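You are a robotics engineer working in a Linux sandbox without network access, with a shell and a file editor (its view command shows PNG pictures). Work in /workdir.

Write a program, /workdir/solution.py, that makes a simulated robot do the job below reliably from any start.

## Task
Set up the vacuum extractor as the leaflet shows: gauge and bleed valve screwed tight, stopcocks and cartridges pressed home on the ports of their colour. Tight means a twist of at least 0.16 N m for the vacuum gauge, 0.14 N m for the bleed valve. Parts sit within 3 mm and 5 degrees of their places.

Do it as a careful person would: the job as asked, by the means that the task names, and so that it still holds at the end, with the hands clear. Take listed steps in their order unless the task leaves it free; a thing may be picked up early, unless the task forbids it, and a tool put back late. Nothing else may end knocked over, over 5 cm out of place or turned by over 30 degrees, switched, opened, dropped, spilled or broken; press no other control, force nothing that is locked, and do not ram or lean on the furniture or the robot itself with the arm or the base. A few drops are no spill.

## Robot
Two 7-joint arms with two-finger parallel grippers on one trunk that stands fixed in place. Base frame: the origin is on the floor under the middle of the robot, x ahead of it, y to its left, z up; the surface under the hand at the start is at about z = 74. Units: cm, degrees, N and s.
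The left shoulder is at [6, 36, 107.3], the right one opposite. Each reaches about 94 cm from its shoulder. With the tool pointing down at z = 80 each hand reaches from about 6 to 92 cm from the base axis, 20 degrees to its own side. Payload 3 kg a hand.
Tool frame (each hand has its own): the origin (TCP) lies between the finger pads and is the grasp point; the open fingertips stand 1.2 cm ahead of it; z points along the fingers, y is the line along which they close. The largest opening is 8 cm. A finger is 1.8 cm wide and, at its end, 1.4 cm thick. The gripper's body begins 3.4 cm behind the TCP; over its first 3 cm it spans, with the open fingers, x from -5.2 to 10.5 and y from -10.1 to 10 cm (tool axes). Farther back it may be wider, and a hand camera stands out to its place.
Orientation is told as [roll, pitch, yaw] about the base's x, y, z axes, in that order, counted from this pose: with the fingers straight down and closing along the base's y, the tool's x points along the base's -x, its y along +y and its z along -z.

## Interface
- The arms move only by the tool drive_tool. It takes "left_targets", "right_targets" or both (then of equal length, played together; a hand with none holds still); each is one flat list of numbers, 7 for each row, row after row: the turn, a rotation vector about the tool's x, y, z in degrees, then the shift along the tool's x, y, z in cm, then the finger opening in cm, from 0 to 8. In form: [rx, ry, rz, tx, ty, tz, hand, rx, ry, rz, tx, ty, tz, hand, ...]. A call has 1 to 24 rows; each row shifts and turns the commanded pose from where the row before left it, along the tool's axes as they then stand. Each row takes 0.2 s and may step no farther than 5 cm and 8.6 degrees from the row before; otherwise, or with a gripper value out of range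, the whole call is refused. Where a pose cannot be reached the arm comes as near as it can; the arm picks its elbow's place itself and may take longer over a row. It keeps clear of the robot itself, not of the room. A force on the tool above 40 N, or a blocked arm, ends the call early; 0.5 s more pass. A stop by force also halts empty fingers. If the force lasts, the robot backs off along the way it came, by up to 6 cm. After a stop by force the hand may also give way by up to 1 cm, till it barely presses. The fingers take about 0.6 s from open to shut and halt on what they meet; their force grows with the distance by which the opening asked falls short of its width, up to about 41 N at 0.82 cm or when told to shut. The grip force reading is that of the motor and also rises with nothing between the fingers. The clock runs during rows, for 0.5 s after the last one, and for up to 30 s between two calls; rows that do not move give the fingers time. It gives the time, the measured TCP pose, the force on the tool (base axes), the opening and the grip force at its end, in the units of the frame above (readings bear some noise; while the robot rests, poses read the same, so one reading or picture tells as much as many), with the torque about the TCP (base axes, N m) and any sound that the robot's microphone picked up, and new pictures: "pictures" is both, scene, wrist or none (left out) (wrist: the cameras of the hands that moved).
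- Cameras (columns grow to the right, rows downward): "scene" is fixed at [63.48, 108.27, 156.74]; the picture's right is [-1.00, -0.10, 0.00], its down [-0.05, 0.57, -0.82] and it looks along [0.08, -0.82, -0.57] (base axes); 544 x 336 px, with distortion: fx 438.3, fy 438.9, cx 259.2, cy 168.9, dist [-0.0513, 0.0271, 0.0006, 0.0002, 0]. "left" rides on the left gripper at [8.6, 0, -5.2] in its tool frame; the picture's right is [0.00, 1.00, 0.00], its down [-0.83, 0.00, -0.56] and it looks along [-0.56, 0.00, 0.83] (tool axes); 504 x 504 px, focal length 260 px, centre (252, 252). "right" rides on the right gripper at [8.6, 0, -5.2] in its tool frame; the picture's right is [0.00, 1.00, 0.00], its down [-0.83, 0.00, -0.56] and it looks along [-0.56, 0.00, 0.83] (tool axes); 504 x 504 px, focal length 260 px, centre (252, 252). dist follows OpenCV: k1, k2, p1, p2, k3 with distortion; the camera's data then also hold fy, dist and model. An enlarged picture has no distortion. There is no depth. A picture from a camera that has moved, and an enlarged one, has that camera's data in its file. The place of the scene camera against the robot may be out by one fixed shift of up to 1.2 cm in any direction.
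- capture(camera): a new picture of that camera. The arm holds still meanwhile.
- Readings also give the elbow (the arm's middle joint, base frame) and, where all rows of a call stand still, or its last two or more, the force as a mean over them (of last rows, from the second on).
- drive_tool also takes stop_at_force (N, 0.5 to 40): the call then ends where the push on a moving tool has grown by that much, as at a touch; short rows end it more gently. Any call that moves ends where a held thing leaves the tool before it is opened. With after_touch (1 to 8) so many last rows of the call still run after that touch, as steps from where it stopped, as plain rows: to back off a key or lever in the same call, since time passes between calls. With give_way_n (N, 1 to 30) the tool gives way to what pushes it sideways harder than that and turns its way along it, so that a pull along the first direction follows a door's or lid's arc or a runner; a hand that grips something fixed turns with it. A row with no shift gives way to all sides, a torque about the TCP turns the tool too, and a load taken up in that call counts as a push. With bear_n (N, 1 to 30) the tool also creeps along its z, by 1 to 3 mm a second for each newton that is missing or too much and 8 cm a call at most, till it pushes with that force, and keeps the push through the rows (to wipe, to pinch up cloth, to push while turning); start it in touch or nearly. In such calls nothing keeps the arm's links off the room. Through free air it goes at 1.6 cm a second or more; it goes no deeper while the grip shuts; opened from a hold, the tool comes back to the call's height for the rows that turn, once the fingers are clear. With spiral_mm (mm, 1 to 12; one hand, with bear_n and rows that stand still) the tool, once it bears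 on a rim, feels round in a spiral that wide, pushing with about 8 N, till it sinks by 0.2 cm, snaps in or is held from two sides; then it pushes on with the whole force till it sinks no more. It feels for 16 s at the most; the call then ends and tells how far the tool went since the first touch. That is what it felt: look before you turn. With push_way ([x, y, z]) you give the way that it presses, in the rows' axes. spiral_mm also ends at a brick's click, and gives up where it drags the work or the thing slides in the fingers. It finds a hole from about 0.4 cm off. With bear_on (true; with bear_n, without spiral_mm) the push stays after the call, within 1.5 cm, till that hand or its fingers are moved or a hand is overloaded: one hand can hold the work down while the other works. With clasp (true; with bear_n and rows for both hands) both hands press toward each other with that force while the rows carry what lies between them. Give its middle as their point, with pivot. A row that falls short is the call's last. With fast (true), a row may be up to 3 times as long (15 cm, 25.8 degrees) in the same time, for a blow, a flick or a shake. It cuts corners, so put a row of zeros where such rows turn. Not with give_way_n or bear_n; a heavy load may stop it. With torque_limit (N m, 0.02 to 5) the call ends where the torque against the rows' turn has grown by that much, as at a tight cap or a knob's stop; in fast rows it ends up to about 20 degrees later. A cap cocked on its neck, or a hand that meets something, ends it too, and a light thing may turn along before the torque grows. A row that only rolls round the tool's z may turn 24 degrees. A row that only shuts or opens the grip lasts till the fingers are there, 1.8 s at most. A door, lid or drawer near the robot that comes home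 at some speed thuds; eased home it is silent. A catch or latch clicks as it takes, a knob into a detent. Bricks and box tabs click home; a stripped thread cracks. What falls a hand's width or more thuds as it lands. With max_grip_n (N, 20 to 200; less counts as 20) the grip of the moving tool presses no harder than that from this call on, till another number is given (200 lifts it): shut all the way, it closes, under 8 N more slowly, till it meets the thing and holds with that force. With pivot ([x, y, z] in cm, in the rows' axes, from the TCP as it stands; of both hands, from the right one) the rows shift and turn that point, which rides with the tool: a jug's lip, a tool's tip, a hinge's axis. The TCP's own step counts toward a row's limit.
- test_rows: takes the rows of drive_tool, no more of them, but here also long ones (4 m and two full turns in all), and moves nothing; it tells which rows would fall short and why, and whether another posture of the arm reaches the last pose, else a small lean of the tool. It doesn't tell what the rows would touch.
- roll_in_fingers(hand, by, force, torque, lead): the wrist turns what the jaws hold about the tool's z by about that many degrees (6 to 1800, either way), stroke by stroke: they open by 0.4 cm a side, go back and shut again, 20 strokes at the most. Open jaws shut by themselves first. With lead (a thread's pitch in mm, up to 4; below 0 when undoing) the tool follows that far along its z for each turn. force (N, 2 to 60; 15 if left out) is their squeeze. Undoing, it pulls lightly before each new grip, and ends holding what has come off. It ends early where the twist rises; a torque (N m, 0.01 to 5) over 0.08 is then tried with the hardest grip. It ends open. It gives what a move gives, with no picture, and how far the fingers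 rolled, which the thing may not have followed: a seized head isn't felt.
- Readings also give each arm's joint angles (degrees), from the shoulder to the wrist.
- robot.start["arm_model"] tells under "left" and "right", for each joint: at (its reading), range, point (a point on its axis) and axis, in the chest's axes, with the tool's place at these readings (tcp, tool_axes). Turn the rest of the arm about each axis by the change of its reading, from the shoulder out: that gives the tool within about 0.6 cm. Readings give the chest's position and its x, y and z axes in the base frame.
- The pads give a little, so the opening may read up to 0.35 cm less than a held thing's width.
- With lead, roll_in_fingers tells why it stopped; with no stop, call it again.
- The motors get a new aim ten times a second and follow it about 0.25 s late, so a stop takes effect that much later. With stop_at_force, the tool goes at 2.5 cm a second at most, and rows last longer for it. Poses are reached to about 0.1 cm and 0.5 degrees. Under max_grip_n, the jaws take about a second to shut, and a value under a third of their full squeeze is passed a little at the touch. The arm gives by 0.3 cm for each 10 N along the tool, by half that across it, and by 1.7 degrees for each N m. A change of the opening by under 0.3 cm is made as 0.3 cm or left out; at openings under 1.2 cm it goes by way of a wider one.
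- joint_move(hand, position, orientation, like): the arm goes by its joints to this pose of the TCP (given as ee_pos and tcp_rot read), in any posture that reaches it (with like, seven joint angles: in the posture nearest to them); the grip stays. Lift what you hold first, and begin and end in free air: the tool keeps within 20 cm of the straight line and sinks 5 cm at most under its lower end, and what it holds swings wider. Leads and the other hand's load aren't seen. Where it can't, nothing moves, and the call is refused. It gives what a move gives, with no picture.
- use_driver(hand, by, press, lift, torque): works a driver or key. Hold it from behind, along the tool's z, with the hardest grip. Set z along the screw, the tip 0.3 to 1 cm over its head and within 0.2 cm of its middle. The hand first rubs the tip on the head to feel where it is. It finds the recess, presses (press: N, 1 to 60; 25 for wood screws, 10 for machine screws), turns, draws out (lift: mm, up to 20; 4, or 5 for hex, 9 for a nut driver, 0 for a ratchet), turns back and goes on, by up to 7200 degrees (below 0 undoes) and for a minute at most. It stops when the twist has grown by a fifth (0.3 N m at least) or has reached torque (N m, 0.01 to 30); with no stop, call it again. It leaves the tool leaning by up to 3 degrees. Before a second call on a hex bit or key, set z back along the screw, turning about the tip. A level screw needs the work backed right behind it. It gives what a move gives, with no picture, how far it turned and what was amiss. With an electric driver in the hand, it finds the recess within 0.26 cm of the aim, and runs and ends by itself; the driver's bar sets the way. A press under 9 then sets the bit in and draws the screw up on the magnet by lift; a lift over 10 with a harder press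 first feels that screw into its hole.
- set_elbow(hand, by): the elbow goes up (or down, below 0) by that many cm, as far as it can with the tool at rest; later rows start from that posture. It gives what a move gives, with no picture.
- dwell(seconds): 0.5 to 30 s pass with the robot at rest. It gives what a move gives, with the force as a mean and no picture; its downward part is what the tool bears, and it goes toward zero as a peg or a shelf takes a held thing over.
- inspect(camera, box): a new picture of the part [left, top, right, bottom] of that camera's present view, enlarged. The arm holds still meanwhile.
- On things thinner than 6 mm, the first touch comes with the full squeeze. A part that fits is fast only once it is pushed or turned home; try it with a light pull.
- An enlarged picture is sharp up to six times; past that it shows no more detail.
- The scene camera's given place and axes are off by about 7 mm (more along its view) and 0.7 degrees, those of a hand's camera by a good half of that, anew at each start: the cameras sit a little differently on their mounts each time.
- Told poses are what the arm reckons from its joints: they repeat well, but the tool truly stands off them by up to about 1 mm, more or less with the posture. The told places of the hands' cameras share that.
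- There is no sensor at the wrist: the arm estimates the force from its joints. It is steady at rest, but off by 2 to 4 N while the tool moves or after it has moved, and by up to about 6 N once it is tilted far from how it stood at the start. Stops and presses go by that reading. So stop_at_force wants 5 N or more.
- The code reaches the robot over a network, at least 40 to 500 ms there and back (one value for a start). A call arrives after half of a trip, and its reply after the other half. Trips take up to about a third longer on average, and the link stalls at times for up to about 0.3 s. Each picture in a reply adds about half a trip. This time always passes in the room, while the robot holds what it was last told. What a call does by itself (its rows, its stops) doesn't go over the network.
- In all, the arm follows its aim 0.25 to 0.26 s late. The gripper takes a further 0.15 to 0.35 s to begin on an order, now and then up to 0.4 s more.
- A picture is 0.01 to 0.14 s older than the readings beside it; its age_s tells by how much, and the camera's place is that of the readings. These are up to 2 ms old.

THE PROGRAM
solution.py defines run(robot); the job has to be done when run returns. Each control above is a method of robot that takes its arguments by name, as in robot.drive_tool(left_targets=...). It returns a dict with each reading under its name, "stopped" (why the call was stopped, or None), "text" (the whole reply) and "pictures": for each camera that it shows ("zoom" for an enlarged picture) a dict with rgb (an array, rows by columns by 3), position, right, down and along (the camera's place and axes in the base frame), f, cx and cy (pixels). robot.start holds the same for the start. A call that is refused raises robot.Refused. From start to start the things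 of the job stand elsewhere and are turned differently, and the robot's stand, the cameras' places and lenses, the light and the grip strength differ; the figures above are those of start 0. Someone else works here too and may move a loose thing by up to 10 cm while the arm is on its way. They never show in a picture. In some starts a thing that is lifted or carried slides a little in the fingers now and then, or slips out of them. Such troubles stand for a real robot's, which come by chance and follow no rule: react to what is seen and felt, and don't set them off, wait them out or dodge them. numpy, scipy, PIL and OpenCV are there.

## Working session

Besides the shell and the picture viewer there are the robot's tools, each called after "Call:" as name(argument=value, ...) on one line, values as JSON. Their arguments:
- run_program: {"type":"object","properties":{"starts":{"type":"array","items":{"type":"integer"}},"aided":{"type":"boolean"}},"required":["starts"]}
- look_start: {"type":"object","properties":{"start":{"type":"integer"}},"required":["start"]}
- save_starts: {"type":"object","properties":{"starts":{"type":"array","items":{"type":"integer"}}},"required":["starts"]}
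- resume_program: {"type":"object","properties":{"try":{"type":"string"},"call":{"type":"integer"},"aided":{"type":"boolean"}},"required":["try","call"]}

Start 0 reads:
time: 0.0
left_ee_pos: [57.93, 17.57, 107.32]
left_tcp_rot: [0.0, 0.0, 0.0]
left_ft_force: [0.0, 0.0, 0.0]
left_wrist_torque: [0.0, 0.0, 0.0]
left_opening: 8.0
left_finger_force: 0.1
left_joint angles: [14.7, 0.5, 4.8, 117.6, -0.1, 61.9, 19.6]
left_elbow: [14.1, 33.19, 138.81]
right_ee_pos: [57.18, -28.57, 102.33]
right_tcp_rot: [0.0, 0.0, 0.0]
right_ft_force: [0.0, 0.0, 0.0]
right_wrist_torque: [0.0, 0.0, 0.0]
right_opening: 8.0
right_finger_force: 0.1
right_joint angles: [4.9, -2.1, 3.4, 128.4, 0.1, 53.6, 8.1]
right_elbow: [13.0, -34.89, 139.19]
chest position: [-0.01, 0.01, 107.29]
chest axes: [[1.0, 0.0, 0.0], [0.0, 1.0, 0.0], [0.0, 0.0, 1.0]]
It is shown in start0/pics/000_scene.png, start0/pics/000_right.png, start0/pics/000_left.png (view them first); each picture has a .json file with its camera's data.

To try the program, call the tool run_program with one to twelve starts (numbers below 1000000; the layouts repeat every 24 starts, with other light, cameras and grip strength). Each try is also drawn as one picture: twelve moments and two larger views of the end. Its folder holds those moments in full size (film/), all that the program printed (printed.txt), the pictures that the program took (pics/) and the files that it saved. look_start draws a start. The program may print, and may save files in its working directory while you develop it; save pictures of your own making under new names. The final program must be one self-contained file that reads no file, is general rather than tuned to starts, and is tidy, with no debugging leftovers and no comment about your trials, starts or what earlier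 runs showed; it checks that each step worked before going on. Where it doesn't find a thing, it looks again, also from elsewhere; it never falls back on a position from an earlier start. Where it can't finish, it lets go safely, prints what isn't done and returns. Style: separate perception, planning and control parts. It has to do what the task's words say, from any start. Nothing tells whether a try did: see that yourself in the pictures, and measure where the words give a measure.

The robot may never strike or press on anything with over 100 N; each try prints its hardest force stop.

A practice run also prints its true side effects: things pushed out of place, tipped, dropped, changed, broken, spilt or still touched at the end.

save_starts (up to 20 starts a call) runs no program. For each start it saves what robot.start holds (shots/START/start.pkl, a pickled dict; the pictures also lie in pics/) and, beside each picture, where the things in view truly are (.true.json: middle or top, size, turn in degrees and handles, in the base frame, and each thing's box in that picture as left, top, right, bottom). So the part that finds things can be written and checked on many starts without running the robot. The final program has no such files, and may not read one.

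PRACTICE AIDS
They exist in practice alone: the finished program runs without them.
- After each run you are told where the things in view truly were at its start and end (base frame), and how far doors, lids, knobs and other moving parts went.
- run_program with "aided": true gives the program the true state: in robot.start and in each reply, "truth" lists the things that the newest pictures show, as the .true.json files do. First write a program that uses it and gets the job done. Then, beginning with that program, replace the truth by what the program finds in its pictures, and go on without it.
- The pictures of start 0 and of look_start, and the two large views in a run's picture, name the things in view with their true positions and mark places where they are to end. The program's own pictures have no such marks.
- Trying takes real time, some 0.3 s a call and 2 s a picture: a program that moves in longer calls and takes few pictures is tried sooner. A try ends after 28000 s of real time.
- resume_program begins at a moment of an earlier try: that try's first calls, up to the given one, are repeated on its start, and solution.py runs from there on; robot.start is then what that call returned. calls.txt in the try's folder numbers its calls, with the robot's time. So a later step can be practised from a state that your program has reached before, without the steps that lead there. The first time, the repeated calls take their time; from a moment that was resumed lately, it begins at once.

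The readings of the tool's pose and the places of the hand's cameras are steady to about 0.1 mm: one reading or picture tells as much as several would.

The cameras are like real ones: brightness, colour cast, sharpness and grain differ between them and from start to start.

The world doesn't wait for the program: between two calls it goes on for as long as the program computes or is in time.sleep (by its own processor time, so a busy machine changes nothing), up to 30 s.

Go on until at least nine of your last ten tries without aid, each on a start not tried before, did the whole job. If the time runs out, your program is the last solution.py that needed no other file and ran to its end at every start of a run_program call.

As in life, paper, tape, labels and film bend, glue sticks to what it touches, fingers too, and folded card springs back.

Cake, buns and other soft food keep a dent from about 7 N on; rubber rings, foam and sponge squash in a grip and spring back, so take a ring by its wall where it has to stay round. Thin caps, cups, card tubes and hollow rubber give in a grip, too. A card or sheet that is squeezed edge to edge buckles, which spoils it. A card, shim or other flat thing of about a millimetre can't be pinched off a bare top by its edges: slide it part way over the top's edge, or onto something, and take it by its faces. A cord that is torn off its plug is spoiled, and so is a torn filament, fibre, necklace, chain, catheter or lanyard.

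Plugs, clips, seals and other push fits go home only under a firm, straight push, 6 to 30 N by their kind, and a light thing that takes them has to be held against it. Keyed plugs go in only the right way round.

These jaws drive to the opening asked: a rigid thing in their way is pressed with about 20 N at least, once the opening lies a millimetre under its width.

```bash
cd /workdir; ls -laR . | head -60; cat start0/pics/*.json; nproc; free -g; python3 -c "import cv2, scipy, numpy; print(cv2.__version__, scipy.__version__, numpy.__version__)"; pip list 2>/dev/null | head -80
```

```text
.:
total 16
drwxr-xr-x  4 agent agent 4096 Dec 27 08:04 .
drwxr-xr-x 22 root  root  4096 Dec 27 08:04 ..
drwxr-xr-x  2 agent agent 4096 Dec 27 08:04 pics
drwxr-xr-x  3 agent agent 4096 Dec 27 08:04 start0

./pics:
total 8
drwxr-xr-x 2 agent agent 4096 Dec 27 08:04 .
drwxr-xr-x 4 agent agent 4096 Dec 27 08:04 ..

./start0:
total 12
drwxr-xr-x 3 agent agent 4096 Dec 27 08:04 .
drwxr-xr-x 4 agent agent 4096 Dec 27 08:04 ..
drwxr-xr-x 2 agent agent 4096 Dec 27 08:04 pics

./start0/pics:
total 828
drwxr-xr-x 2 agent agent   4096 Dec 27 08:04 .
drwxr-xr-x 3 agent agent   4096 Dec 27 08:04 ..
-rw-r--r-- 1 agent agent    191 Jan  1  1970 000_left.json
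-rw-r--r-- 1 agent agent 300513 Jan  1  1970 000_left.png
-rw-r--r-- 1 agent agent    193 Jan  1  1970 000_right.json
-rw-r--r-- 1 agent agent 276907 Jan  1  1970 000_right.png
-rw-r--r-- 1 agent agent    273 Jan  1  1970 000_scene.json
-rw-r--r-- 1 agent agent 244748 Jan  1  1970 000_scene.png
{"position": [49.33, 17.61, 112.49], "right": [-0.0006, 1.0, 0.0002], "down": [0.8279, 0.0004, 0.561], "along": [0.561, 0.0006, -0.8279], "f": 260.1, "cx": 252.0, "cy": 252.0, "age_s": 0.026}{"position": [48.56, -28.54, 107.55], "right": [-0.0016, 1.0, 0.0001], "down": [0.8277, 0.0013, 0.5612], "along": [0.5612, 0.001, -0.8277], "f": 260.1, "cx": 252.0, "cy": 252.0, "age_s": 0.044}{"position": [63.48, 108.27, 156.74], "right": [-0.9954, -0.096, 0.0], "down": [-0.0545, 0.5653, -0.8231], "along": [0.079, -0.8193, -0.568], "f": 438.3, "cx": 259.2, "cy": 168.9, "fy": 438.9, "dist": [-0.0513, 0.0271, 0.0006, 0.0002, 0], "model": "radial", "age_s": 0.127}2
               total        used        free      shared  buff/cache   available
Mem:               3           0           3           0           0           3
Swap:              0           0           0
4.12.0 1.16.1 2.3.5
```

View /workdir/start0/pics/000_scene.png

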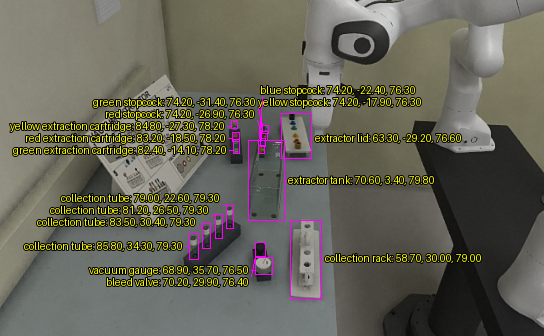

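View /workdir/start0/pics/000_right.png

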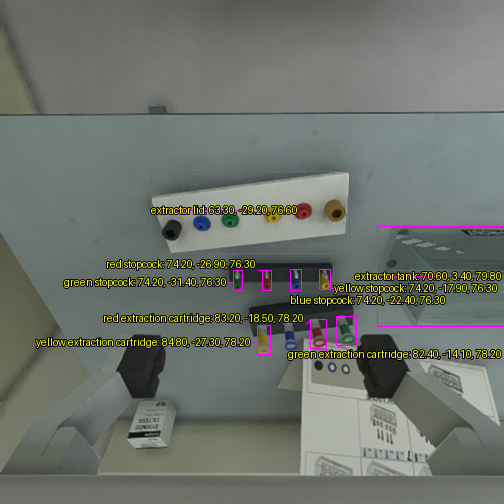

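View /workdir/start0/pics/000_left.png

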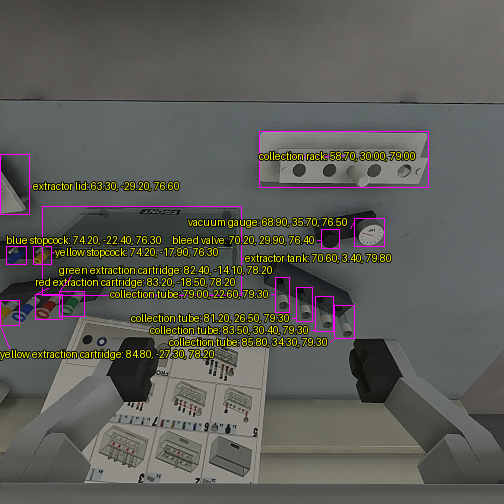

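Call:
save_starts(starts=[0,1,2,3,4,5,6,7,8,9,10,11])

```text
shots/0: start.pkl, pics/000_scene.true.json, pics/000_right.true.json, pics/000_left.true.json
shots/1: start.pkl, pics/000_scene.true.json, pics/000_right.true.json, pics/000_left.true.json
shots/2: start.pkl, pics/000_scene.true.json, pics/000_right.true.json, pics/000_left.true.json
shots/3: start.pkl, pics/000_scene.true.json, pics/000_right.true.json, pics/000_left.true.json
shots/4: start.pkl, pics/000_scene.true.json, pics/000_right.true.json, pics/000_left.true.json
shots/5: start.pkl, pics/000_scene.true.json, pics/000_right.true.json, pics/000_left.true.json
shots/6: start.pkl, pics/000_scene.true.json, pics/000_right.true.json, pics/000_left.true.json
shots/7: start.pkl, pics/000_scene.true.json, pics/000_right.true.json, pics/000_left.true.json
shots/8: start.pkl, pics/000_scene.true.json, pics/000_right.true.json, pics/000_left.true.json
shots/9: start.pkl, pics/000_scene.true.json, pics/000_right.true.json, pics/000_left.true.json
shots/10: start.pkl, pics/000_scene.true.json, pics/000_right.true.json, pics/000_left.true.json
shots/11: start.pkl, pics/000_scene.true.json, pics/000_right.true.json, pics/000_left.true.json
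```

```bash
cd /workdir; ls -R shots | head -40; cat shots/0/pics/*.true.json | head -300
```

```text
shots:
0
1
10
11
2
3
4
5
6
7
8
9

shots/0:
pics
start.pkl

shots/0/pics:
000_left.json
000_left.png
000_left.true.json
000_right.json
000_right.png
000_right.true.json
000_scene.json
000_scene.png
000_scene.true.json

shots/1:
pics
start.pkl

shots/1/pics:
000_left.json
000_left.png
000_left.true.json
000_right.json
000_right.png
000_right.true.json
{"time_s": 0.0, "things": [{"name": "extractor tank", "centre": [70.6, 3.4, 79.8], "size": [24.4, 8.4, 11.7], "yaw": -91.0, "tilt": 0, "foot_top_z": [74.0, 85.7], "box": [42, 206, 241, 295]}, {"name": "collection rack", "centre": [58.7, 30.0, 79.0], "size": [23.0, 7.0, 10.1], "yaw": -90.0, "tilt": 0, "foot_top_z": [74.0, 84.1], "box": [259, 131, 428, 187]}, {"name": "collection tube", "centre": [85.8, 34.3, 79.3], "size": [1.6, 1.6, 9.7], "yaw": -120.0, "tilt": 0, "foot_top_z": [74.5, 84.2], "box": [334, 305, 354, 338]}, {"name": "collection tube", "centre": [83.5, 30.4, 79.3], "size": [1.6, 1.6, 9.7], "yaw": -120.0, "tilt": 0, "foot_top_z": [74.5, 84.2], "box": [315, 296, 333, 331]}, {"name": "collection tube", "centre": [81.2, 26.5, 79.3], "size": [1.6, 1.6, 9.7], "yaw": -120.0, "tilt": 0, "foot_top_z": [74.5, 84.2], "box": [296, 287, 312, 321]}, {"name": "collection tube", "centre": [79.0, 22.6, 79.3], "size": [1.6, 1.6, 9.7], "yaw": -120.0, "tilt": 0, "foot_top_z": [74.5, 84.2], "box": [275, 277, 289, 312]}, {"name": "extractor lid", "centre": [63.3, -29.2, 76.6], "size": [24.4, 8.4, 5.2], "yaw": -83.0, "tilt": 0, "foot_top_z": [74.0, 79.2], "box": [0, 154, 29, 214]}, {"name": "vacuum gauge", "centre": [68.9, 35.7, 76.5], "size": [4.0, 4.0, 3.9], "yaw": -78.0, "tilt": 0, "foot_top_z": [74.6, 78.5], "box": [354, 218, 384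, 246]}, {"name": "bleed valve", "centre": [70.2, 29.9, 76.4], "size": [2.6, 2.6, 3.7], "yaw": -78.0, "tilt": 0, "foot_top_z": [74.6, 78.3], "box": [321, 229, 339, 248]}, {"name": "red stopcock", "centre": [74.2, -26.9, 76.3], "size": [1.2, 2.0, 3.5], "yaw": -90.0, "tilt": 0, "foot_top_z": [74.6, 78.1]}, {"name": "yellow stopcock", "centre": [74.2, -17.9, 76.3], "size": [1.2, 2.0, 3.5], "yaw": -90.0, "tilt": 0, "foot_top_z": [74.6, 78.1], "box": [33, 246, 51, 264]}, {"name": "green stopcock", "centre": [74.2, -31.4, 76.3], "size": [1.2, 2.0, 3.5], "yaw": -90.0, "tilt": 0, "foot_top_z": [74.6, 78.1]}, {"name": "blue stopcock", "centre": [74.2, -22.4, 76.3], "size": [1.2, 2.0, 3.5], "yaw": -90.0, "tilt": 0, "foot_top_z": [74.6, 78.1], "box": [6, 246, 26, 264]}, {"name": "red extraction cartridge", "centre": [83.2, -18.5, 78.2], "size": [2.1, 2.1, 7.4], "yaw": -80.0, "tilt": 0, "foot_top_z": [74.5, 81.9], "box": [35, 294, 62, 319]}, {"name": "yellow extraction cartridge", "centre": [84.8, -27.3, 78.2], "size": [2.1, 2.1, 7.4], "yaw": -80.0, "tilt": 0, "foot_top_z": [74.5, 81.9], "box": [0, 300, 19, 325]}, {"name": "green extraction cartridge", "centre": [82.4, -14.1, 78.2], "size": [2.1, 2.1, 7.4], "yaw": -80.0, "tilt": 0, "foot_top_z": [74.5, 81.9], "box": [59, 291, 84, 316]}]}{"time_s": 0.0, "things": [{"name": "extractor tank", "centre": [70.6, 3.4, 79.8], "size": [24.4, 8.4, 11.7], "yaw": -91.0, "tilt": 0, "foot_top_z": [74.0, 85.7], "box": [377, 226, 504, 326]}, {"name": "collection rack", "centre": [58.7, 30.0, 79.0], "size": [23.0, 7.0, 10.1], "yaw": -90.0, "tilt": 0, "foot_top_z": [74.0, 84.1]}, {"name": "collection tube", "centre": [85.8, 34.3, 79.3], "size": [1.6, 1.6, 9.7], "yaw": -120.0, "tilt": 0, "foot_top_z": [74.5, 84.2]}, {"name": "collection tube", "centre":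 [83.5, 30.4, 79.3], "size": [1.6, 1.6, 9.7], "yaw": -120.0, "tilt": 0, "foot_top_z": [74.5, 84.2]}, {"name": "collection tube", "centre": [81.2, 26.5, 79.3], "size": [1.6, 1.6, 9.7], "yaw": -120.0, "tilt": 0, "foot_top_z": [74.5, 84.2]}, {"name": "collection tube", "centre": [79.0, 22.6, 79.3], "size": [1.6, 1.6, 9.7], "yaw": -120.0, "tilt": 0, "foot_top_z": [74.5, 84.2]}, {"name": "extractor lid", "centre": [63.3, -29.2, 76.6], "size": [24.4, 8.4, 5.2], "yaw": -83.0, "tilt": 0, "foot_top_z": [74.0, 79.2], "box": [151, 171, 349, 253]}, {"name": "vacuum gauge", "centre": [68.9, 35.7, 76.5], "size": [4.0, 4.0, 3.9], "yaw": -78.0, "tilt": 0, "foot_top_z": [74.6, 78.5]}, {"name": "bleed valve", "centre": [70.2, 29.9, 76.4], "size": [2.6, 2.6, 3.7], "yaw": -78.0, "tilt": 0, "foot_top_z": [74.6, 78.3]}, {"name": "red stopcock", "centre": [74.2, -26.9, 76.3], "size": [1.2, 2.0, 3.5], "yaw": -90.0, "tilt": 0, "foot_top_z": [74.6, 78.1], "box": [262, 270, 271, 290]}, {"name": "yellow stopcock", "centre": [74.2, -17.9, 76.3], "size": [1.2, 2.0, 3.5], "yaw": -90.0, "tilt": 0, "foot_top_z": [74.6, 78.1], "box": [319, 269, 330, 289]}, {"name": "green stopcock", "centre": [74.2, -31.4, 76.3], "size": [1.2, 2.0, 3.5], "yaw": -90.0, "tilt": 0, "foot_top_z": [74.6, 78.1], "box": [233, 270, 242, 290]}, {"name": "blue stopcock", "centre": [74.2, -22.4, 76.3], "size": [1.2, 2.0, 3.5], "yaw": -90.0, "tilt": 0, "foot_top_z": [74.6, 78.1], "box": [290, 269, 301, 290]}, {"name": "red extraction cartridge", "centre": [83.2, -18.5, 78.2], "size": [2.1, 2.1, 7.4], "yaw": -80.0, "tilt": 0, "foot_top_z": [74.5, 81.9], "box": [310, 319, 326, 348]}, {"name": "yellow extraction cartridge", "centre": [84.8, -27.3, 78.2], "size": [2.1, 2.1, 7.4], "yaw": -80.0, "tilt": 0, "foot_top_z": [74.5, 81.9], "box":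 [257, 325, 270, 354]}, {"name": "green extraction cartridge", "centre": [82.4, -14.1, 78.2], "size": [2.1, 2.1, 7.4], "yaw": -80.0, "tilt": 0, "foot_top_z": [74.5, 81.9], "box": [336, 316, 356, 345]}]}{"time_s": 0.0, "things": [{"name": "extractor tank", "centre": [70.6, 3.4, 79.8], "size": [24.4, 8.4, 11.7], "yaw": -91.0, "tilt": 0, "foot_top_z": [74.0, 85.7], "box": [248, 140, 284, 220]}, {"name": "collection rack", "centre": [58.7, 30.0, 79.0], "size": [23.0, 7.0, 10.1], "yaw": -90.0, "tilt": 0, "foot_top_z": [74.0, 84.1], "box": [290, 220, 321, 299]}, {"name": "collection tube", "centre": [85.8, 34.3, 79.3], "size": [1.6, 1.6, 9.7], "yaw": -120.0, "tilt": 0, "foot_top_z": [74.5, 84.2], "box": [189, 233, 198, 259]}, {"name": "collection tube", "centre": [83.5, 30.4, 79.3], "size": [1.6, 1.6, 9.7], "yaw": -120.0, "tilt": 0, "foot_top_z": [74.5, 84.2], "box": [202, 223, 210, 248]}, {"name": "collection tube", "centre": [81.2, 26.5, 79.3], "size": [1.6, 1.6, 9.7], "yaw": -120.0, "tilt": 0, "foot_top_z": [74.5, 84.2], "box": [215, 214, 222, 238]}, {"name": "collection tube", "centre": [79.0, 22.6, 79.3], "size": [1.6, 1.6, 9.7], "yaw": -120.0, "tilt": 0, "foot_top_z": [74.5, 84.2], "box": [226, 205, 233, 228]}, {"name": "extractor lid", "centre": [63.3, -29.2, 76.6], "size": [24.4, 8.4, 5.2], "yaw": -83.0, "tilt": 0, "foot_top_z": [74.0, 79.2], "box": [281, 113, 311, 158]}, {"name": "vacuum gauge", "centre": [68.9, 35.7, 76.5], "size": [4.0, 4.0, 3.9], "yaw": -78.0, "tilt": 0, "foot_top_z": [74.6, 78.5], "box": [255, 257, 272, 274]}, {"name": "bleed valve", "centre": [70.2, 29.9, 76.4], "size": [2.6, 2.6, 3.7], "yaw": -78.0, "tilt": 0, "foot_top_z": [74.6, 78.3], "box": [255, 242, 265, 256]}, {"name": "red stopcock", "centre": [74.2, -26.9, 76.3], "size": [1.2, 2.0, 3.5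], "yaw": -90.0, "tilt": 0, "foot_top_z": [74.6, 78.1], "box": [261, 131, 267, 140]}, {"name": "yellow stopcock", "centre": [74.2, -17.9, 76.3], "size": [1.2, 2.0, 3.5], "yaw": -90.0, "tilt": 0, "foot_top_z": [74.6, 78.1], "box": [258, 145, 264, 153]}, {"name": "green stopcock", "centre": [74.2, -31.4, 76.3], "size": [1.2, 2.0, 3.5], "yaw": -90.0, "tilt": 0, "foot_top_z": [74.6, 78.1], "box": [262, 125, 268, 133]}, {"name": "blue stopcock", "centre": [74.2, -22.4, 76.3], "size": [1.2, 2.0, 3.5], "yaw": -90.0, "tilt": 0, "foot_top_z": [74.6, 78.1], "box": [260, 138, 265, 146]}, {"name": "red extraction cartridge", "centre": [83.2, -18.5, 78.2], "size": [2.1, 2.1, 7.4], "yaw": -80.0, "tilt": 0, "foot_top_z": [74.5, 81.9], "box": [232, 132, 239, 141]}, {"name": "yellow extraction cartridge", "centre": [84.8, -27.3, 78.2], "size": [2.1, 2.1, 7.4], "yaw": -80.0, "tilt": 0, "foot_top_z": [74.5, 81.9], "box": [231, 120, 237, 128]}, {"name": "green extraction cartridge", "centre": [82.4, -14.1, 78.2], "size": [2.1, 2.1, 7.4], "yaw": -80.0, "tilt": 0, "foot_top_z": [74.5, 81.9], "box": [233, 139, 239, 153]}]}
```

```bash
cd /workdir; mkdir -p tmp; cat > tools_montage.py <<'E'
import sys, cv2, numpy as np
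def montage(paths, out, cols, scale=1.0, labels=None):
    ims=[cv2.imread(p) if isinstance(p,str) else p for p in paths]
    ims=[cv2.resize(i,None,fx=scale,fy=scale,interpolation=cv2.INTER_CUBIC if scale>1 else cv2.INTER_AREA) for i in ims]
    h=max(i.shape[0] for i in ims); w=max(i.shape[1] for i in ims)
    rows=(len(ims)+cols-1)//cols
    M=np.zeros((rows*h,cols*w,3),np.uint8)
    for k,i in enumerate(ims):
        M[k//cols*h:k//cols*h+i.shape[0],k%cols*w:k%cols*w+i.shape[1]]=i
        if labels: cv2.putText(M,str(labels[k]),(k%cols*w+4,k//cols*h+16),cv2.FONT_HERSHEY_SIMPLEX,0.5,(0,255,255),1)
    cv2.imwrite(out,M)
if __name__=='__main__':
    montage(sys.argv[4:],sys.argv[1],int(sys.argv[2]),float(sys.argv[3]),[p.split('/')[-1][:-4] for p in sys.argv[4:]])
E
python3 tools_montage.py tmp/m.png 3 1 $(for i in 0 1 2 3 4 5 6 7 8 9 10 11; do echo shots/$i/pics/000_scene.png; done)
python3 - <<'E'
import pickle
d=pickle.load(open('/workdir/shots/0/start.pkl','rb'))
for k,v in d.items():
    if k=='pictures':
        print({a:{c:(e if c!='rgb' else e.shape) for c,e in b.items()} for a,b in v.items()})
    else: print(k,':',v)
E
```

```text
stopped : None
text : time: 0.0
left_ee_pos: [57.93, 17.57, 107.32]
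left_tcp_rot: [0.0, 0.0, 0.0]
left_ft_force: [0.0, 0.0, 0.0]
left_wrist_torque: [0.0, 0.0, 0.0]
left_opening: 8.0
left_finger_force: 0.1
left_joint angles: [14.7, 0.5, 4.8, 117.6, -0.1, 61.9, 19.6]
left_elbow: [14.1, 33.19, 138.81]
right_ee_pos: [57.18, -28.57, 102.33]
right_tcp_rot: [0.0, 0.0, 0.0]
right_ft_force: [0.0, 0.0, 0.0]
right_wrist_torque: [0.0, 0.0, 0.0]
right_opening: 8.0
right_finger_force: 0.1
right_joint angles: [4.9, -2.1, 3.4, 128.4, 0.1, 53.6, 8.1]
right_elbow: [13.0, -34.89, 139.19]
chest position: [-0.01, 0.01, 107.29]
chest axes: [[1.0, 0.0, 0.0], [0.0, 1.0, 0.0], [0.0, 0.0, 1.0]]
time : 0.0
left_ee_pos : [57.93, 17.57, 107.32]
left_tcp_rot : [0.0, 0.0, 0.0]
left_ft_force : [0.0, 0.0, 0.0]
left_wrist_torque : [0.0, 0.0, 0.0]
left_opening : 8.0
left_finger_force : 0.1
left_joint angles : [14.7, 0.5, 4.8, 117.6, -0.1, 61.9, 19.6]
left_elbow : [14.1, 33.19, 138.81]
right_ee_pos : [57.18, -28.57, 102.33]
right_tcp_rot : [0.0, 0.0, 0.0]
right_ft_force : [0.0, 0.0, 0.0]
right_wrist_torque : [0.0, 0.0, 0.0]
right_opening : 8.0
right_finger_force : 0.1
right_joint angles : [4.9, -2.1, 3.4, 128.4, 0.1, 53.6, 8.1]
right_elbow : [13.0, -34.89, 139.19]
chest position : [-0.01, 0.01, 107.29]
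chest axes : [[1.0, 0.0, 0.0], [0.0, 1.0, 0.0], [0.0, 0.0, 1.0]]
{'scene': {'position': array([ 63.48, 108.27, 156.74]), 'right': array([-0.9954, -0.096 ,  0.    ]), 'down': array([-0.0545,  0.5653, -0.8231]), 'along': array([ 0.079 , -0.8193, -0.568 ]), 'f': 438.3, 'cx': 259.2, 'cy': 168.9, 'fy': 438.9, 'dist': array([-0.0513,  0.0271,  0.0006,  0.0002,  0.    ]), 'model': 'radial', 'age_s': 0.127, 'rgb': (336, 544, 3)}, 'right': {'position': array([ 48.56, -28.54, 107.55]), 'right': array([-1.6e-03,  1.0e+00,  1.0e-04]), 'down': array([0.8277, 0.0013, 0.5612]), 'along': array([ 0.5612,  0.001 , -0.8277]), 'f': 260.1, 'cx': 252.0, 'cy': 252.0, 'age_s': 0.044, 'rgb': (504, 504, 3)}, 'left': {'position': array([ 49.33,  17.61, 112.49]), 'right': array([-6.e-04,  1.e+00,  2.e-04]), 'down': array([8.279e-01, 4.000e-04, 5.610e-01]), 'along': array([ 5.610e-01,  6.000e-04, -8.279e-01]), 'f': 260.1, 'cx': 252.0, 'cy': 252.0, 'age_s': 0.026, 'rgb': (504, 504, 3)}}
arm_model : {'left': {'at': [14.73, 0.52, 4.83, 117.58, -0.06, 61.9, 19.57], 'range': [[-164.0, 164.0], [-99.0, 99.0], [-164.0, 164.0], [6.0, 174.0], [-164.0, 164.0], [-33.0, 179.0], [-209.0, 119.0]], 'point': [[6.0, 36.0, 0.0], [6.0, 36.0, 0.0], [6.28, 35.93, 31.6], [14.05, 33.17, 31.52], [49.63, 20.52, 20.72], [49.63, 20.52, 20.72], [57.92, 17.57, 10.02]], 'axis': [[0.0, 0.0, -1.0], [0.2542, 0.9672, 0.0], [-0.0088, 0.0023, -1.0], [0.3347, 0.9423, -0.0008], [-0.8312, 0.2956, 0.4709], [0.3352, 0.9422, 0.0001], [-0.0001, -0.0001, 1.0]], 'slides': [False, False, False, False, False, False, False], 'tcp': [57.92, 17.57, 0.02], 'tool_axes': [[-1.0, 0.0002, -0.0001], [0.0002, 1.0, 0.0001], [0.0001, 0.0001, -1.0]]}, 'right': {'at': [4.88, -2.05, 3.37, 128.43, 0.15, 53.61, 8.11], 'range': [[-164.0, 164.0], [-99.0, 99.0], [-164.0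, 164.0], [6.0, 174.0], [-164.0, 164.0], [-33.0, 179.0], [-209.0, 119.0]], 'point': [[6.0, -36.0, 0.0], [6.0, -36.0, 0.0], [4.87, -36.1, 31.58], [13.03, -34.91, 31.87], [48.48, -29.81, 15.74], [48.48, -29.81, 15.74], [57.19, -28.56, 5.04]], 'axis': [[0.0, 0.0, 1.0], [-0.0851, 0.9964, 0.0], [-0.0357, -0.003, 0.9994], [-0.1435, 0.9897, -0.0021], [0.797, 0.1143, -0.5931], [-0.142, 0.9899, 0.0], [0.0002, 0.0, -1.0]], 'slides': [False, False, False, False, False, False, False], 'tcp': [57.19, -28.56, -4.96], 'tool_axes': [[-1.0, -0.0009, -0.0002], [-0.0009, 1.0, 0.0], [0.0002, 0.0, -1.0]]}}
```

View /workdir/tmp/m.png

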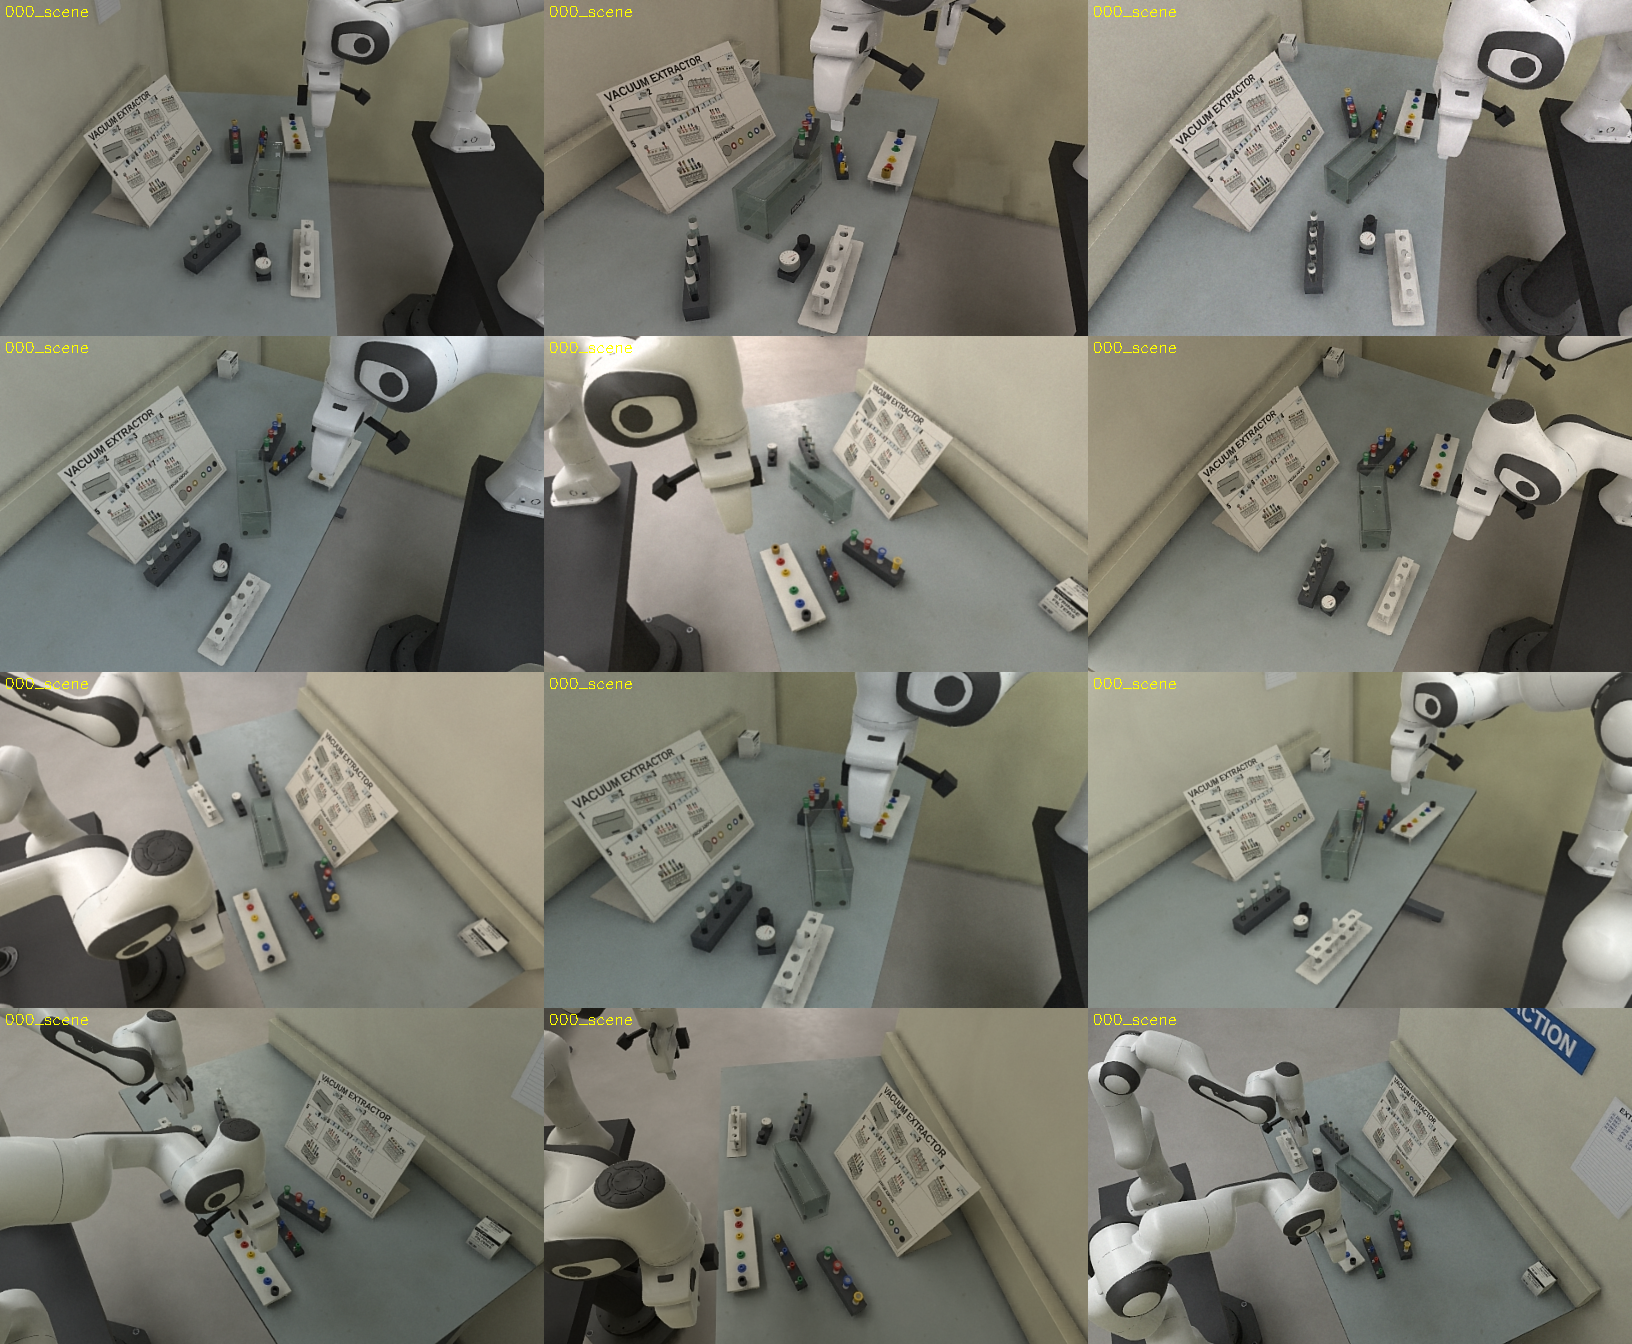

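Call:
save_starts(starts=[12,13,14,15,16,17,18,19,20,21,22,23])

```text
shots/12: start.pkl, pics/000_scene.true.json, pics/000_right.true.json, pics/000_left.true.json
shots/13: start.pkl, pics/000_scene.true.json, pics/000_right.true.json, pics/000_left.true.json
shots/14: start.pkl, pics/000_scene.true.json, pics/000_right.true.json, pics/000_left.true.json
shots/15: start.pkl, pics/000_scene.true.json, pics/000_right.true.json, pics/000_left.true.json
shots/16: start.pkl, pics/000_scene.true.json, pics/000_right.true.json, pics/000_left.true.json
shots/17: start.pkl, pics/000_scene.true.json, pics/000_right.true.json, pics/000_left.true.json
shots/18: start.pkl, pics/000_scene.true.json, pics/000_right.true.json, pics/000_left.true.json
shots/19: start.pkl, pics/000_scene.true.json, pics/000_right.true.json, pics/000_left.true.json
shots/20: start.pkl, pics/000_scene.true.json, pics/000_right.true.json, pics/000_left.true.json
shots/21: start.pkl, pics/000_scene.true.json, pics/000_right.true.json, pics/000_left.true.json
shots/22: start.pkl, pics/000_scene.true.json, pics/000_right.true.json, pics/000_left.true.json
shots/23: start.pkl, pics/000_scene.true.json, pics/000_right.true.json, pics/000_left.true.json
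```

```bash
cd /workdir; python3 - <<'E'
import json,pickle
for s in range(24):
    T={}
    for c in ['scene','left','right']:
        for t in json.load(open(f'shots/{s}/pics/000_{c}.true.json'))['things']:
            T.setdefault(t['name'],{})[tuple(t['centre'])]=t
    d=pickle.load(open(f'shots/{s}/start.pkl','rb'))
    def f(n): 
        return ' '.join('(%.0f,%.0f,%.0f)'%(t['centre'][0],t['centre'][1],t['yaw']) for t in list(T.get(n,{}).values())[:1])
    print(s,'z',list(T['extractor tank'].values())[0]['foot_top_z'][0],'tank',f('extractor tank'),'rack',f('collection rack'),'lid',f('extractor lid'),'tube',f('collection tube'),'g',f('vacuum gauge'),'v',f('bleed valve'),'sc',f('red stopcock'),'ca',f('red extraction cartridge'), 'L',[round(x) for x in d['left_ee_pos']],'R',[round(x) for x in d['right_ee_pos']], d['left_tcp_rot'], len(T))
    if s==23: print(T.keys())
E
cat > solution.py <<'E'
import numpy as np, cv2
def run(robot):
    print(robot.start.get('truth'))
    r=robot.joint_move(hand='left',position=[72,3,108],orientation=[0,-20,0])
    print(r['text'])
    r=robot.capture(camera='left')
    print(r.keys())
    for b in ([0,0,252,252],[252,0,504,252],[0,252,252,504],[252,252,504,504],[126,126,378,378]):
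        r=robot.inspect(camera='left',box=b)
        print({k:(v if k!='rgb' else v.shape) for k,v in r['pictures']['zoom'].items()})
E
```

```text
0 z 74.0 tank (71,3,-91) rack (59,30,-90) lid (63,-29,-83) tube (86,34,-120) g (69,36,-78) v (70,30,-78) sc (74,-27,-90) ca (83,-18,-80) L [58, 18, 107] R [57, -29, 102] [0.0, 0.0, 0.0] 13
1 z 74.0 tank (79,7,-98) rack (61,24,-87) lid (58,-19,-89) tube (81,39,-58) g (69,26,-95) v (69,20,-95) sc (73,-18,-66) ca (84,-20,-81) L [62, 18, 107] R [50, -20, 106] [0.0, 0.0, 0.0] 13
2 z 74.0 tank (76,5,-115) rack (60,34,-76) lid (64,-24,-94) tube (80,41,-75) g (70,28,-86) v (71,22,-86) sc (75,-20,-93) ca (84,-17,-68) L [58, 18, 106] R [55, -24, 106] [0.0, 0.0, 0.0] 13
3 z 74.0 tank (75,7,-58) rack (62,39,-92) lid (59,-21,-94) tube (85,40,-95) g (71,32,-68) v (73,26,-68) sc (73,-18,-102) ca (81,-18,-82) L [51, 17, 113] R [52, -19, 111] [-0.1, 0.0, 0.0] 13
4 z 74.0 tank (78,3,-73) rack (59,29,-85) lid (59,-26,-85) tube (84,36,-95) g (70,34,-107) v (69,29,-107) sc (71,-28,-90) ca (82,-24,-63) L [54, 21, 106] R [50, -29, 109] [0.0, 0.0, 0.0] 13
5 z 74.0 tank (76,5,-62) rack (60,26,-89) lid (64,-24,-82) tube (80,38,-82) g (74,37,-97) v (73,31,-97) sc (76,-22,-99) ca (85,-16,-100) L [48, 18, 112] R [53, -25, 113] [0.0, 0.0, 0.1] 13
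6 z 74.0 tank (76,7,-103) rack (59,33,-84) lid (59,-22,-93) tube (86,43,-95) g (72,29,-92) v (72,23,-92) sc (75,-27,-86) ca (87,-16,-107) L [54, 15, 112] R [45, -25, 108] [0.0, 0.0, 0.0] 13
7 z 74.0 tank (70,6,-66) rack (66,33,-90) lid (60,-24,-94) tube (86,34,-93) g (74,31,-63) v (77,26,-63) sc (74,-23,-64) ca (82,-20,-91) L [57, 25, 106] R [64, -26, 106] [0.0, 0.0, 0.0] 13
8 z 74.0 tank (77,2,-73) rack (60,36,-99) lid (63,-28,-98) tube (85,42,-98) g (71,36,-65) v (73,30,-65) sc (74,-27,-85) ca (82,-20,-69) L [52, 11, 111] R [60, -30, 107] [0.0, 0.0, 0.0] 13
9 z 74.0 tank (72,8,-118) rack (59,35,-90) lid (58,-25,-92) tube (83,44,-105) g (68,34,-99) v (67,28,-99) sc (71,-22,-93) ca (80,-14,-72) L [58, 20, 102] R [52, -30, 104] [0.1, 0.0, 0.0] 13
10 z 74.0 tank (78,6,-74) rack (58,34,-92) lid (59,-12,-88) tube (85,42,-112) g (70,35,-111) v (68,30,-111) sc (72,-20,-70) ca (84,-23,-69) L [48, 23, 113] R [54, -29, 102] [0.0, 0.0, 0.0] 13
11 z 74.0 tank (80,5,-71) rack (60,37,-88) lid (61,-13,-78) tube (78,43,-79) g (69,30,-101) v (68,24,-101) sc (71,-25,-95) ca (85,-17,-102) L [58, 17, 106] R [53, -26, 105] [0.0, 0.0, 0.0] 13
12 z 74.0 tank (78,9,-98) rack (64,30,-95) lid (59,-24,-96) tube (88,40,-103) g (77,36,-91) v (77,30,-91) sc (69,-24,-94) ca (81,-17,-70) L [61, 23, 112] R [56, -32, 104] [0.0, 0.0, 0.0] 13
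13 z 74.0 tank (77,3,-74) rack (60,35,-83) lid (62,-13,-91) tube (87,32,-120) g (72,26,-115) v (69,21,-115) sc (70,-26,-88) ca (84,-19,-124) L [55, 24, 106] R [44, -28, 102] [0.0, 0.0, 0.0] 13
14 z 74.0 tank (78,3,-109) rack (66,32,-100) lid (58,-22,-90) tube (86,37,-88) g (79,26,-113) v (77,20,-113) sc (66,-21,-92) ca (81,-22,-86) L [54, 21, 102] R [53, -31, 108] [0.0, 0.1, 0.0] 13
15 z 74.0 tank (71,5,-106) rack (59,32,-87) lid (62,-26,-96) tube (84,39,-87) g (68,36,-82) v (69,30,-82) sc (76,-26,-80) ca (88,-18,-117) L [58, 23, 104] R [58, -26, 107] [0.0, 0.0, 0.0] 13
16 z 74.0 tank (73,10,-88) rack (59,34,-93) lid (62,-29,-76) tube (83,34,-88) g (71,36,-107) v (69,30,-107) sc (73,-18,-100) ca (86,-20,-57) L [62, 26, 107] R [55, -33, 105] [0.0, 0.0, 0.0] 13
17 z 74.0 tank (75,6,-109) rack (62,35,-97) lid (60,-26,-88) tube (82,38,-103) g (72,29,-95) v (71,23,-95) sc (74,-21,-94) ca (82,-22,-86) L [63, 27, 109] R [46, -24, 112] [0.0, 0.0, -0.1] 13
18 z 74.0 tank (77,3,-70) rack (60,28,-79) lid (62,-26,-90) tube (83,34,-85) g (76,34,-113) v (74,28,-113) sc (74,-26,-59) ca (87,-19,-98) L [66, 15, 108] R [47, -21, 111] [0.0, 0.0, 0.0] 13
19 z 74.0 tank (72,5,-86) rack (60,30,-92) lid (63,-28,-101) tube (81,39,-93) g (70,33,-80) v (72,27,-80) sc (73,-24,-91) ca (82,-14,-81) L [55, 14, 104] R [63, -28, 111] [-0.1, 0.0, -0.1] 13
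20 z 74.0 tank (78,7,-118) rack (58,34,-91) lid (60,-16,-86) tube (88,41,-99) g (74,33,-71) v (76,28,-71) sc (70,-27,-88) ca (79,-24,-97) L [55, 23, 103] R [50, -25, 106] [0.0, 0.0, 0.0] 13
21 z 74.0 tank (71,9,-86) rack (60,32,-88) lid (59,-25,-89) tube (81,41,-54) g (72,33,-107) v (70,27,-107) sc (68,-20,-88) ca (86,-14,-117) L [38, 64, 102] R [59, -31, 109] [0.0, -0.1, 0.0] 13
22 z 74.0 tank (76,5,-68) rack (58,30,-90) lid (59,-21,-95) tube (84,40,-91) g (71,37,-63) v (74,32,-63) sc (76,-27,-60) ca (87,-19,-98) L [59, 15, 107] R [58, -37, 108] [0.1, 0.1, 0.1] 13
23 z 74.0 tank (79,5,-63) rack (60,37,-98) lid (62,-27,-79) tube (82,43,-75) g (70,30,-74) v (71,24,-74) sc (74,-24,-79) ca (87,-20,-113) L [51, 22, 110] R [56, -26, 110] [0.0, 0.0, 0.0] 13
dict_keys(['extractor tank', 'collection rack', 'collection tube', 'extractor lid', 'vacuum gauge', 'bleed valve', 'red stopcock', 'yellow stopcock', 'green stopcock', 'blue stopcock', 'red extraction cartridge', 'yellow extraction cartridge', 'green extraction cartridge'])
```

Call:
run_program(starts=[0], aided=true)

```text
start 0: the program ran to its end; ended at 3 s after 7 calls; force stops 0; side effects: none; picture: runs/003_start0/film.png
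truly, at the start (base frame, cm): extractor tank middle [70.6, 3.4, 79.8], turned -91.0 degrees; collection rack middle [58.7, 30.0, 79.0], turned -90.0 degrees; collection tube middle [85.8, 34.3, 79.3], turned -120.0 degrees; collection tube middle [83.5, 30.4, 79.3], turned -120.0 degrees; collection tube middle [81.2, 26.5, 79.3], turned -120.0 degrees; collection tube middle [79.0, 22.6, 79.3], turned -120.0 degrees; extractor lid middle [63.3, -29.2, 76.6], turned -83.0 degrees; vacuum gauge middle [68.9, 35.7, 76.5], turned -78.0 degrees; bleed valve middle [70.2, 29.9, 76.4], turned -78.0 degrees; red stopcock middle [74.2, -26.9, 76.3], turned -90.0 degrees; yellow stopcock middle [74.2, -17.9, 76.3], turned -90.0 degrees; green stopcock middle [74.2, -31.4, 76.3], turned -90.0 degrees; blue stopcock middle [74.2, -22.4, 76.3], turned -90.0 degrees; red extraction cartridge middle [83.2, -18.5, 78.2], turned -80.0 degrees; yellow extraction cartridge middle [84.8, -27.3, 78.2], turned -80.0 degrees; green extraction cartridge middle [82.4, -14.1, 78.2], turned -80.0 degrees
truly, at the end (base frame, cm): extractor tank middle [70.6, 3.4, 79.8], turned -91.0 degrees; collection rack middle [58.7, 30.0, 79.0], turned -90.0 degrees; collection tube middle [85.8, 34.3, 79.3], turned -120.0 degrees; collection tube middle [83.5, 30.4, 79.3], turned -120.0 degrees; collection tube middle [81.2, 26.5, 79.3], turned -120.0 degrees; collection tube middle [79.0, 22.6, 79.3], turned -120.0 degrees; extractor lid middle [63.3, -29.2, 76.6], turned -83.0 degrees; vacuum gauge middle [68.9, 35.7, 76.5], turned -78.0 degrees; bleed valve middle [70.2, 29.9, 76.4], turned -78.0 degrees; red stopcock middle [74.2, -26.9, 76.3], turned -90.0 degrees; yellow stopcock middle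 [74.2, -17.9, 76.3], turned -90.0 degrees; green stopcock middle [74.2, -31.4, 76.3], turned -90.0 degrees; blue stopcock middle [74.2, -22.4, 76.3], turned -90.0 degrees; red extraction cartridge middle [83.2, -18.5, 78.2], turned -80.0 degrees; yellow extraction cartridge middle [84.8, -27.3, 78.2], turned -80.0 degrees; green extraction cartridge middle [82.4, -14.1, 78.2], turned -80.0 degrees
rtridge', 'centre': [83.2, -18.5, 78.2], 'size': [2.1, 2.1, 7.4], 'yaw': -80.0, 'tilt': 0, 'foot_top_z': [74.5, 81.9]}, {'name': 'yellow extraction cartridge', 'centre': [84.8, -27.3, 78.2], 'size': [2.1, 2.1, 7.4], 'yaw': -80.0, 'tilt': 0, 'foot_top_z': [74.5, 81.9]}, {'name': 'green extraction cartridge', 'centre': [82.4, -14.1, 78.2], 'size': [2.1, 2.1, 7.4], 'yaw': -80.0, 'tilt': 0, 'foot_top_z': [74.5, 81.9]}]
time: 2.4
left_ee_pos: [72.04, 3.08, 108.03]
left_tcp_rot: [0.0, -19.9, -0.1]
left_ft_force: [0.0, 1.4, -0.8]
left_wrist_torque: [-0.08, 0.0, -0.12]
left_opening: 8.0
left_finger_force: 0.1
left_joint angles: [34.1, 24.7, -7.2, 88.8, -8.1, 49.3, 32.3]
left_elbow: [23.69, 25.29, 132.58]
right_ee_pos: [57.18, -28.56, 102.34]
right_tcp_rot: [0.0, 0.0, 0.1]
right_ft_force: [-0.3, 0.1, 0.4]
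right_wrist_torque: [0.06, -0.15, -0.01]
right_opening: 8.0
right_finger_force: 0.2
right_joint angles: [4.9, -2.0, 3.4, 128.4, 0.1, 53.6, 8.1]
right_elbow: [13.0, -34.89, 139.19]
chest position: [-0.01, 0.01, 107.29]
chest axes: [[1.0, 0.0, 0.0], [0.0, 1.0, 0.0], [0.0, 0.0, 1.0]]
dict_keys(['stopped', 'text', 'taken', 'truth', 'pictures'])
{'position': array([ 62.17,   3.15, 109.97]), 'right': array([ 6.e-04,  1.e+00, -0.e+00]), 'down': array([ 5.880e-01, -4.000e-04,  8.089e-01]), 'along': array([ 8.089e-01, -6.000e-04, -5.880e-01]), 'f': 520.2, 'cx': 504.0, 'cy': 504.0, 'age_s': 0.02, 'rgb': (504, 504, 3)}
{'position': array([ 62.18,   3.14, 109.97]), 'right': array([7.e-04, 1.e+00, 1.e-04]), 'down': array([ 5.881e-01, -5.000e-04,  8.089e-01]), 'along': array([ 8.089e-01, -6.000e-04, -5.881e-01]), 'f': 520.2, 'cx': 0.0, 'cy': 504.0, 'age_s': 0.046, 'rgb': (504, 504, 3)}
{'position': array([ 62.17,   3.14, 109.97]), 'right': array([7.e-04, 1.e+00, 1.e-04]), 'down': array([ 5.881e-01, -5.000e-04,  8.088e-01]), 'along': array([ 8.088e-01, -6.000e-04, -5.881e-01]), 'f': 520.2, 'cx': 504.0, 'cy': 0.0, 'age_s': 0.019, 'rgb': (504, 504, 3)}
{'position': array([ 62.17,   3.14, 109.97]), 'right': array([7.e-04, 1.e+00, 1.e-04]), 'down': array([ 5.881e-01, -6.000e-04,  8.088e-01]), 'along': array([ 8.088e-01, -5.000e-04, -5.881e-01]), 'f': 520.2, 'cx': 0.0, 'cy': 0.0, 'age_s': 0.036, 'rgb': (504, 504, 3)}
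{'position': array([ 62.17,   3.14, 109.96]), 'right': array([7.e-04, 1.e+00, 2.e-04]), 'down': array([ 5.881e-01, -6.000e-04,  8.088e-01]), 'along': array([ 8.088e-01, -5.000e-04, -5.881e-01]), 'f': 520.2, 'cx': 252.0, 'cy': 252.0, 'age_s': 0.042, 'rgb': (504, 504, 3)}
```

```bash
cd /workdir; ls -R runs/003_start0; cat runs/003_start0/calls.txt; python3 tools_montage.py tmp/m.png 3 1 runs/003_start0/pics/*.png
```

```text
runs/003_start0:
calls.txt
film
film.png
pics
printed.txt
solution.py

runs/003_start0/film:
00_0s.png
01_0s.png
02_0s.png
03_0s.png
04_0s.png
05_0s.png
06_3s.png
07_3s.png
08_3s.png
09_3s.png
10_3s.png
11_3s.png

runs/003_start0/pics:
000_left.json
000_left.png
000_right.json
000_right.png
000_scene.json
000_scene.png
002_left.json
002_left.png
003_zoom.json
003_zoom.png
004_zoom.json
004_zoom.png
005_zoom.json
005_zoom.png
006_zoom.json
006_zoom.png
007_zoom.json
007_zoom.png
1 2.4 s joint_move
2 2.5 s capture
3 2.6 s inspect
4 2.8 s inspect
5 2.9 s inspect
6 3.0 s inspect
7 3.2 s inspect
```

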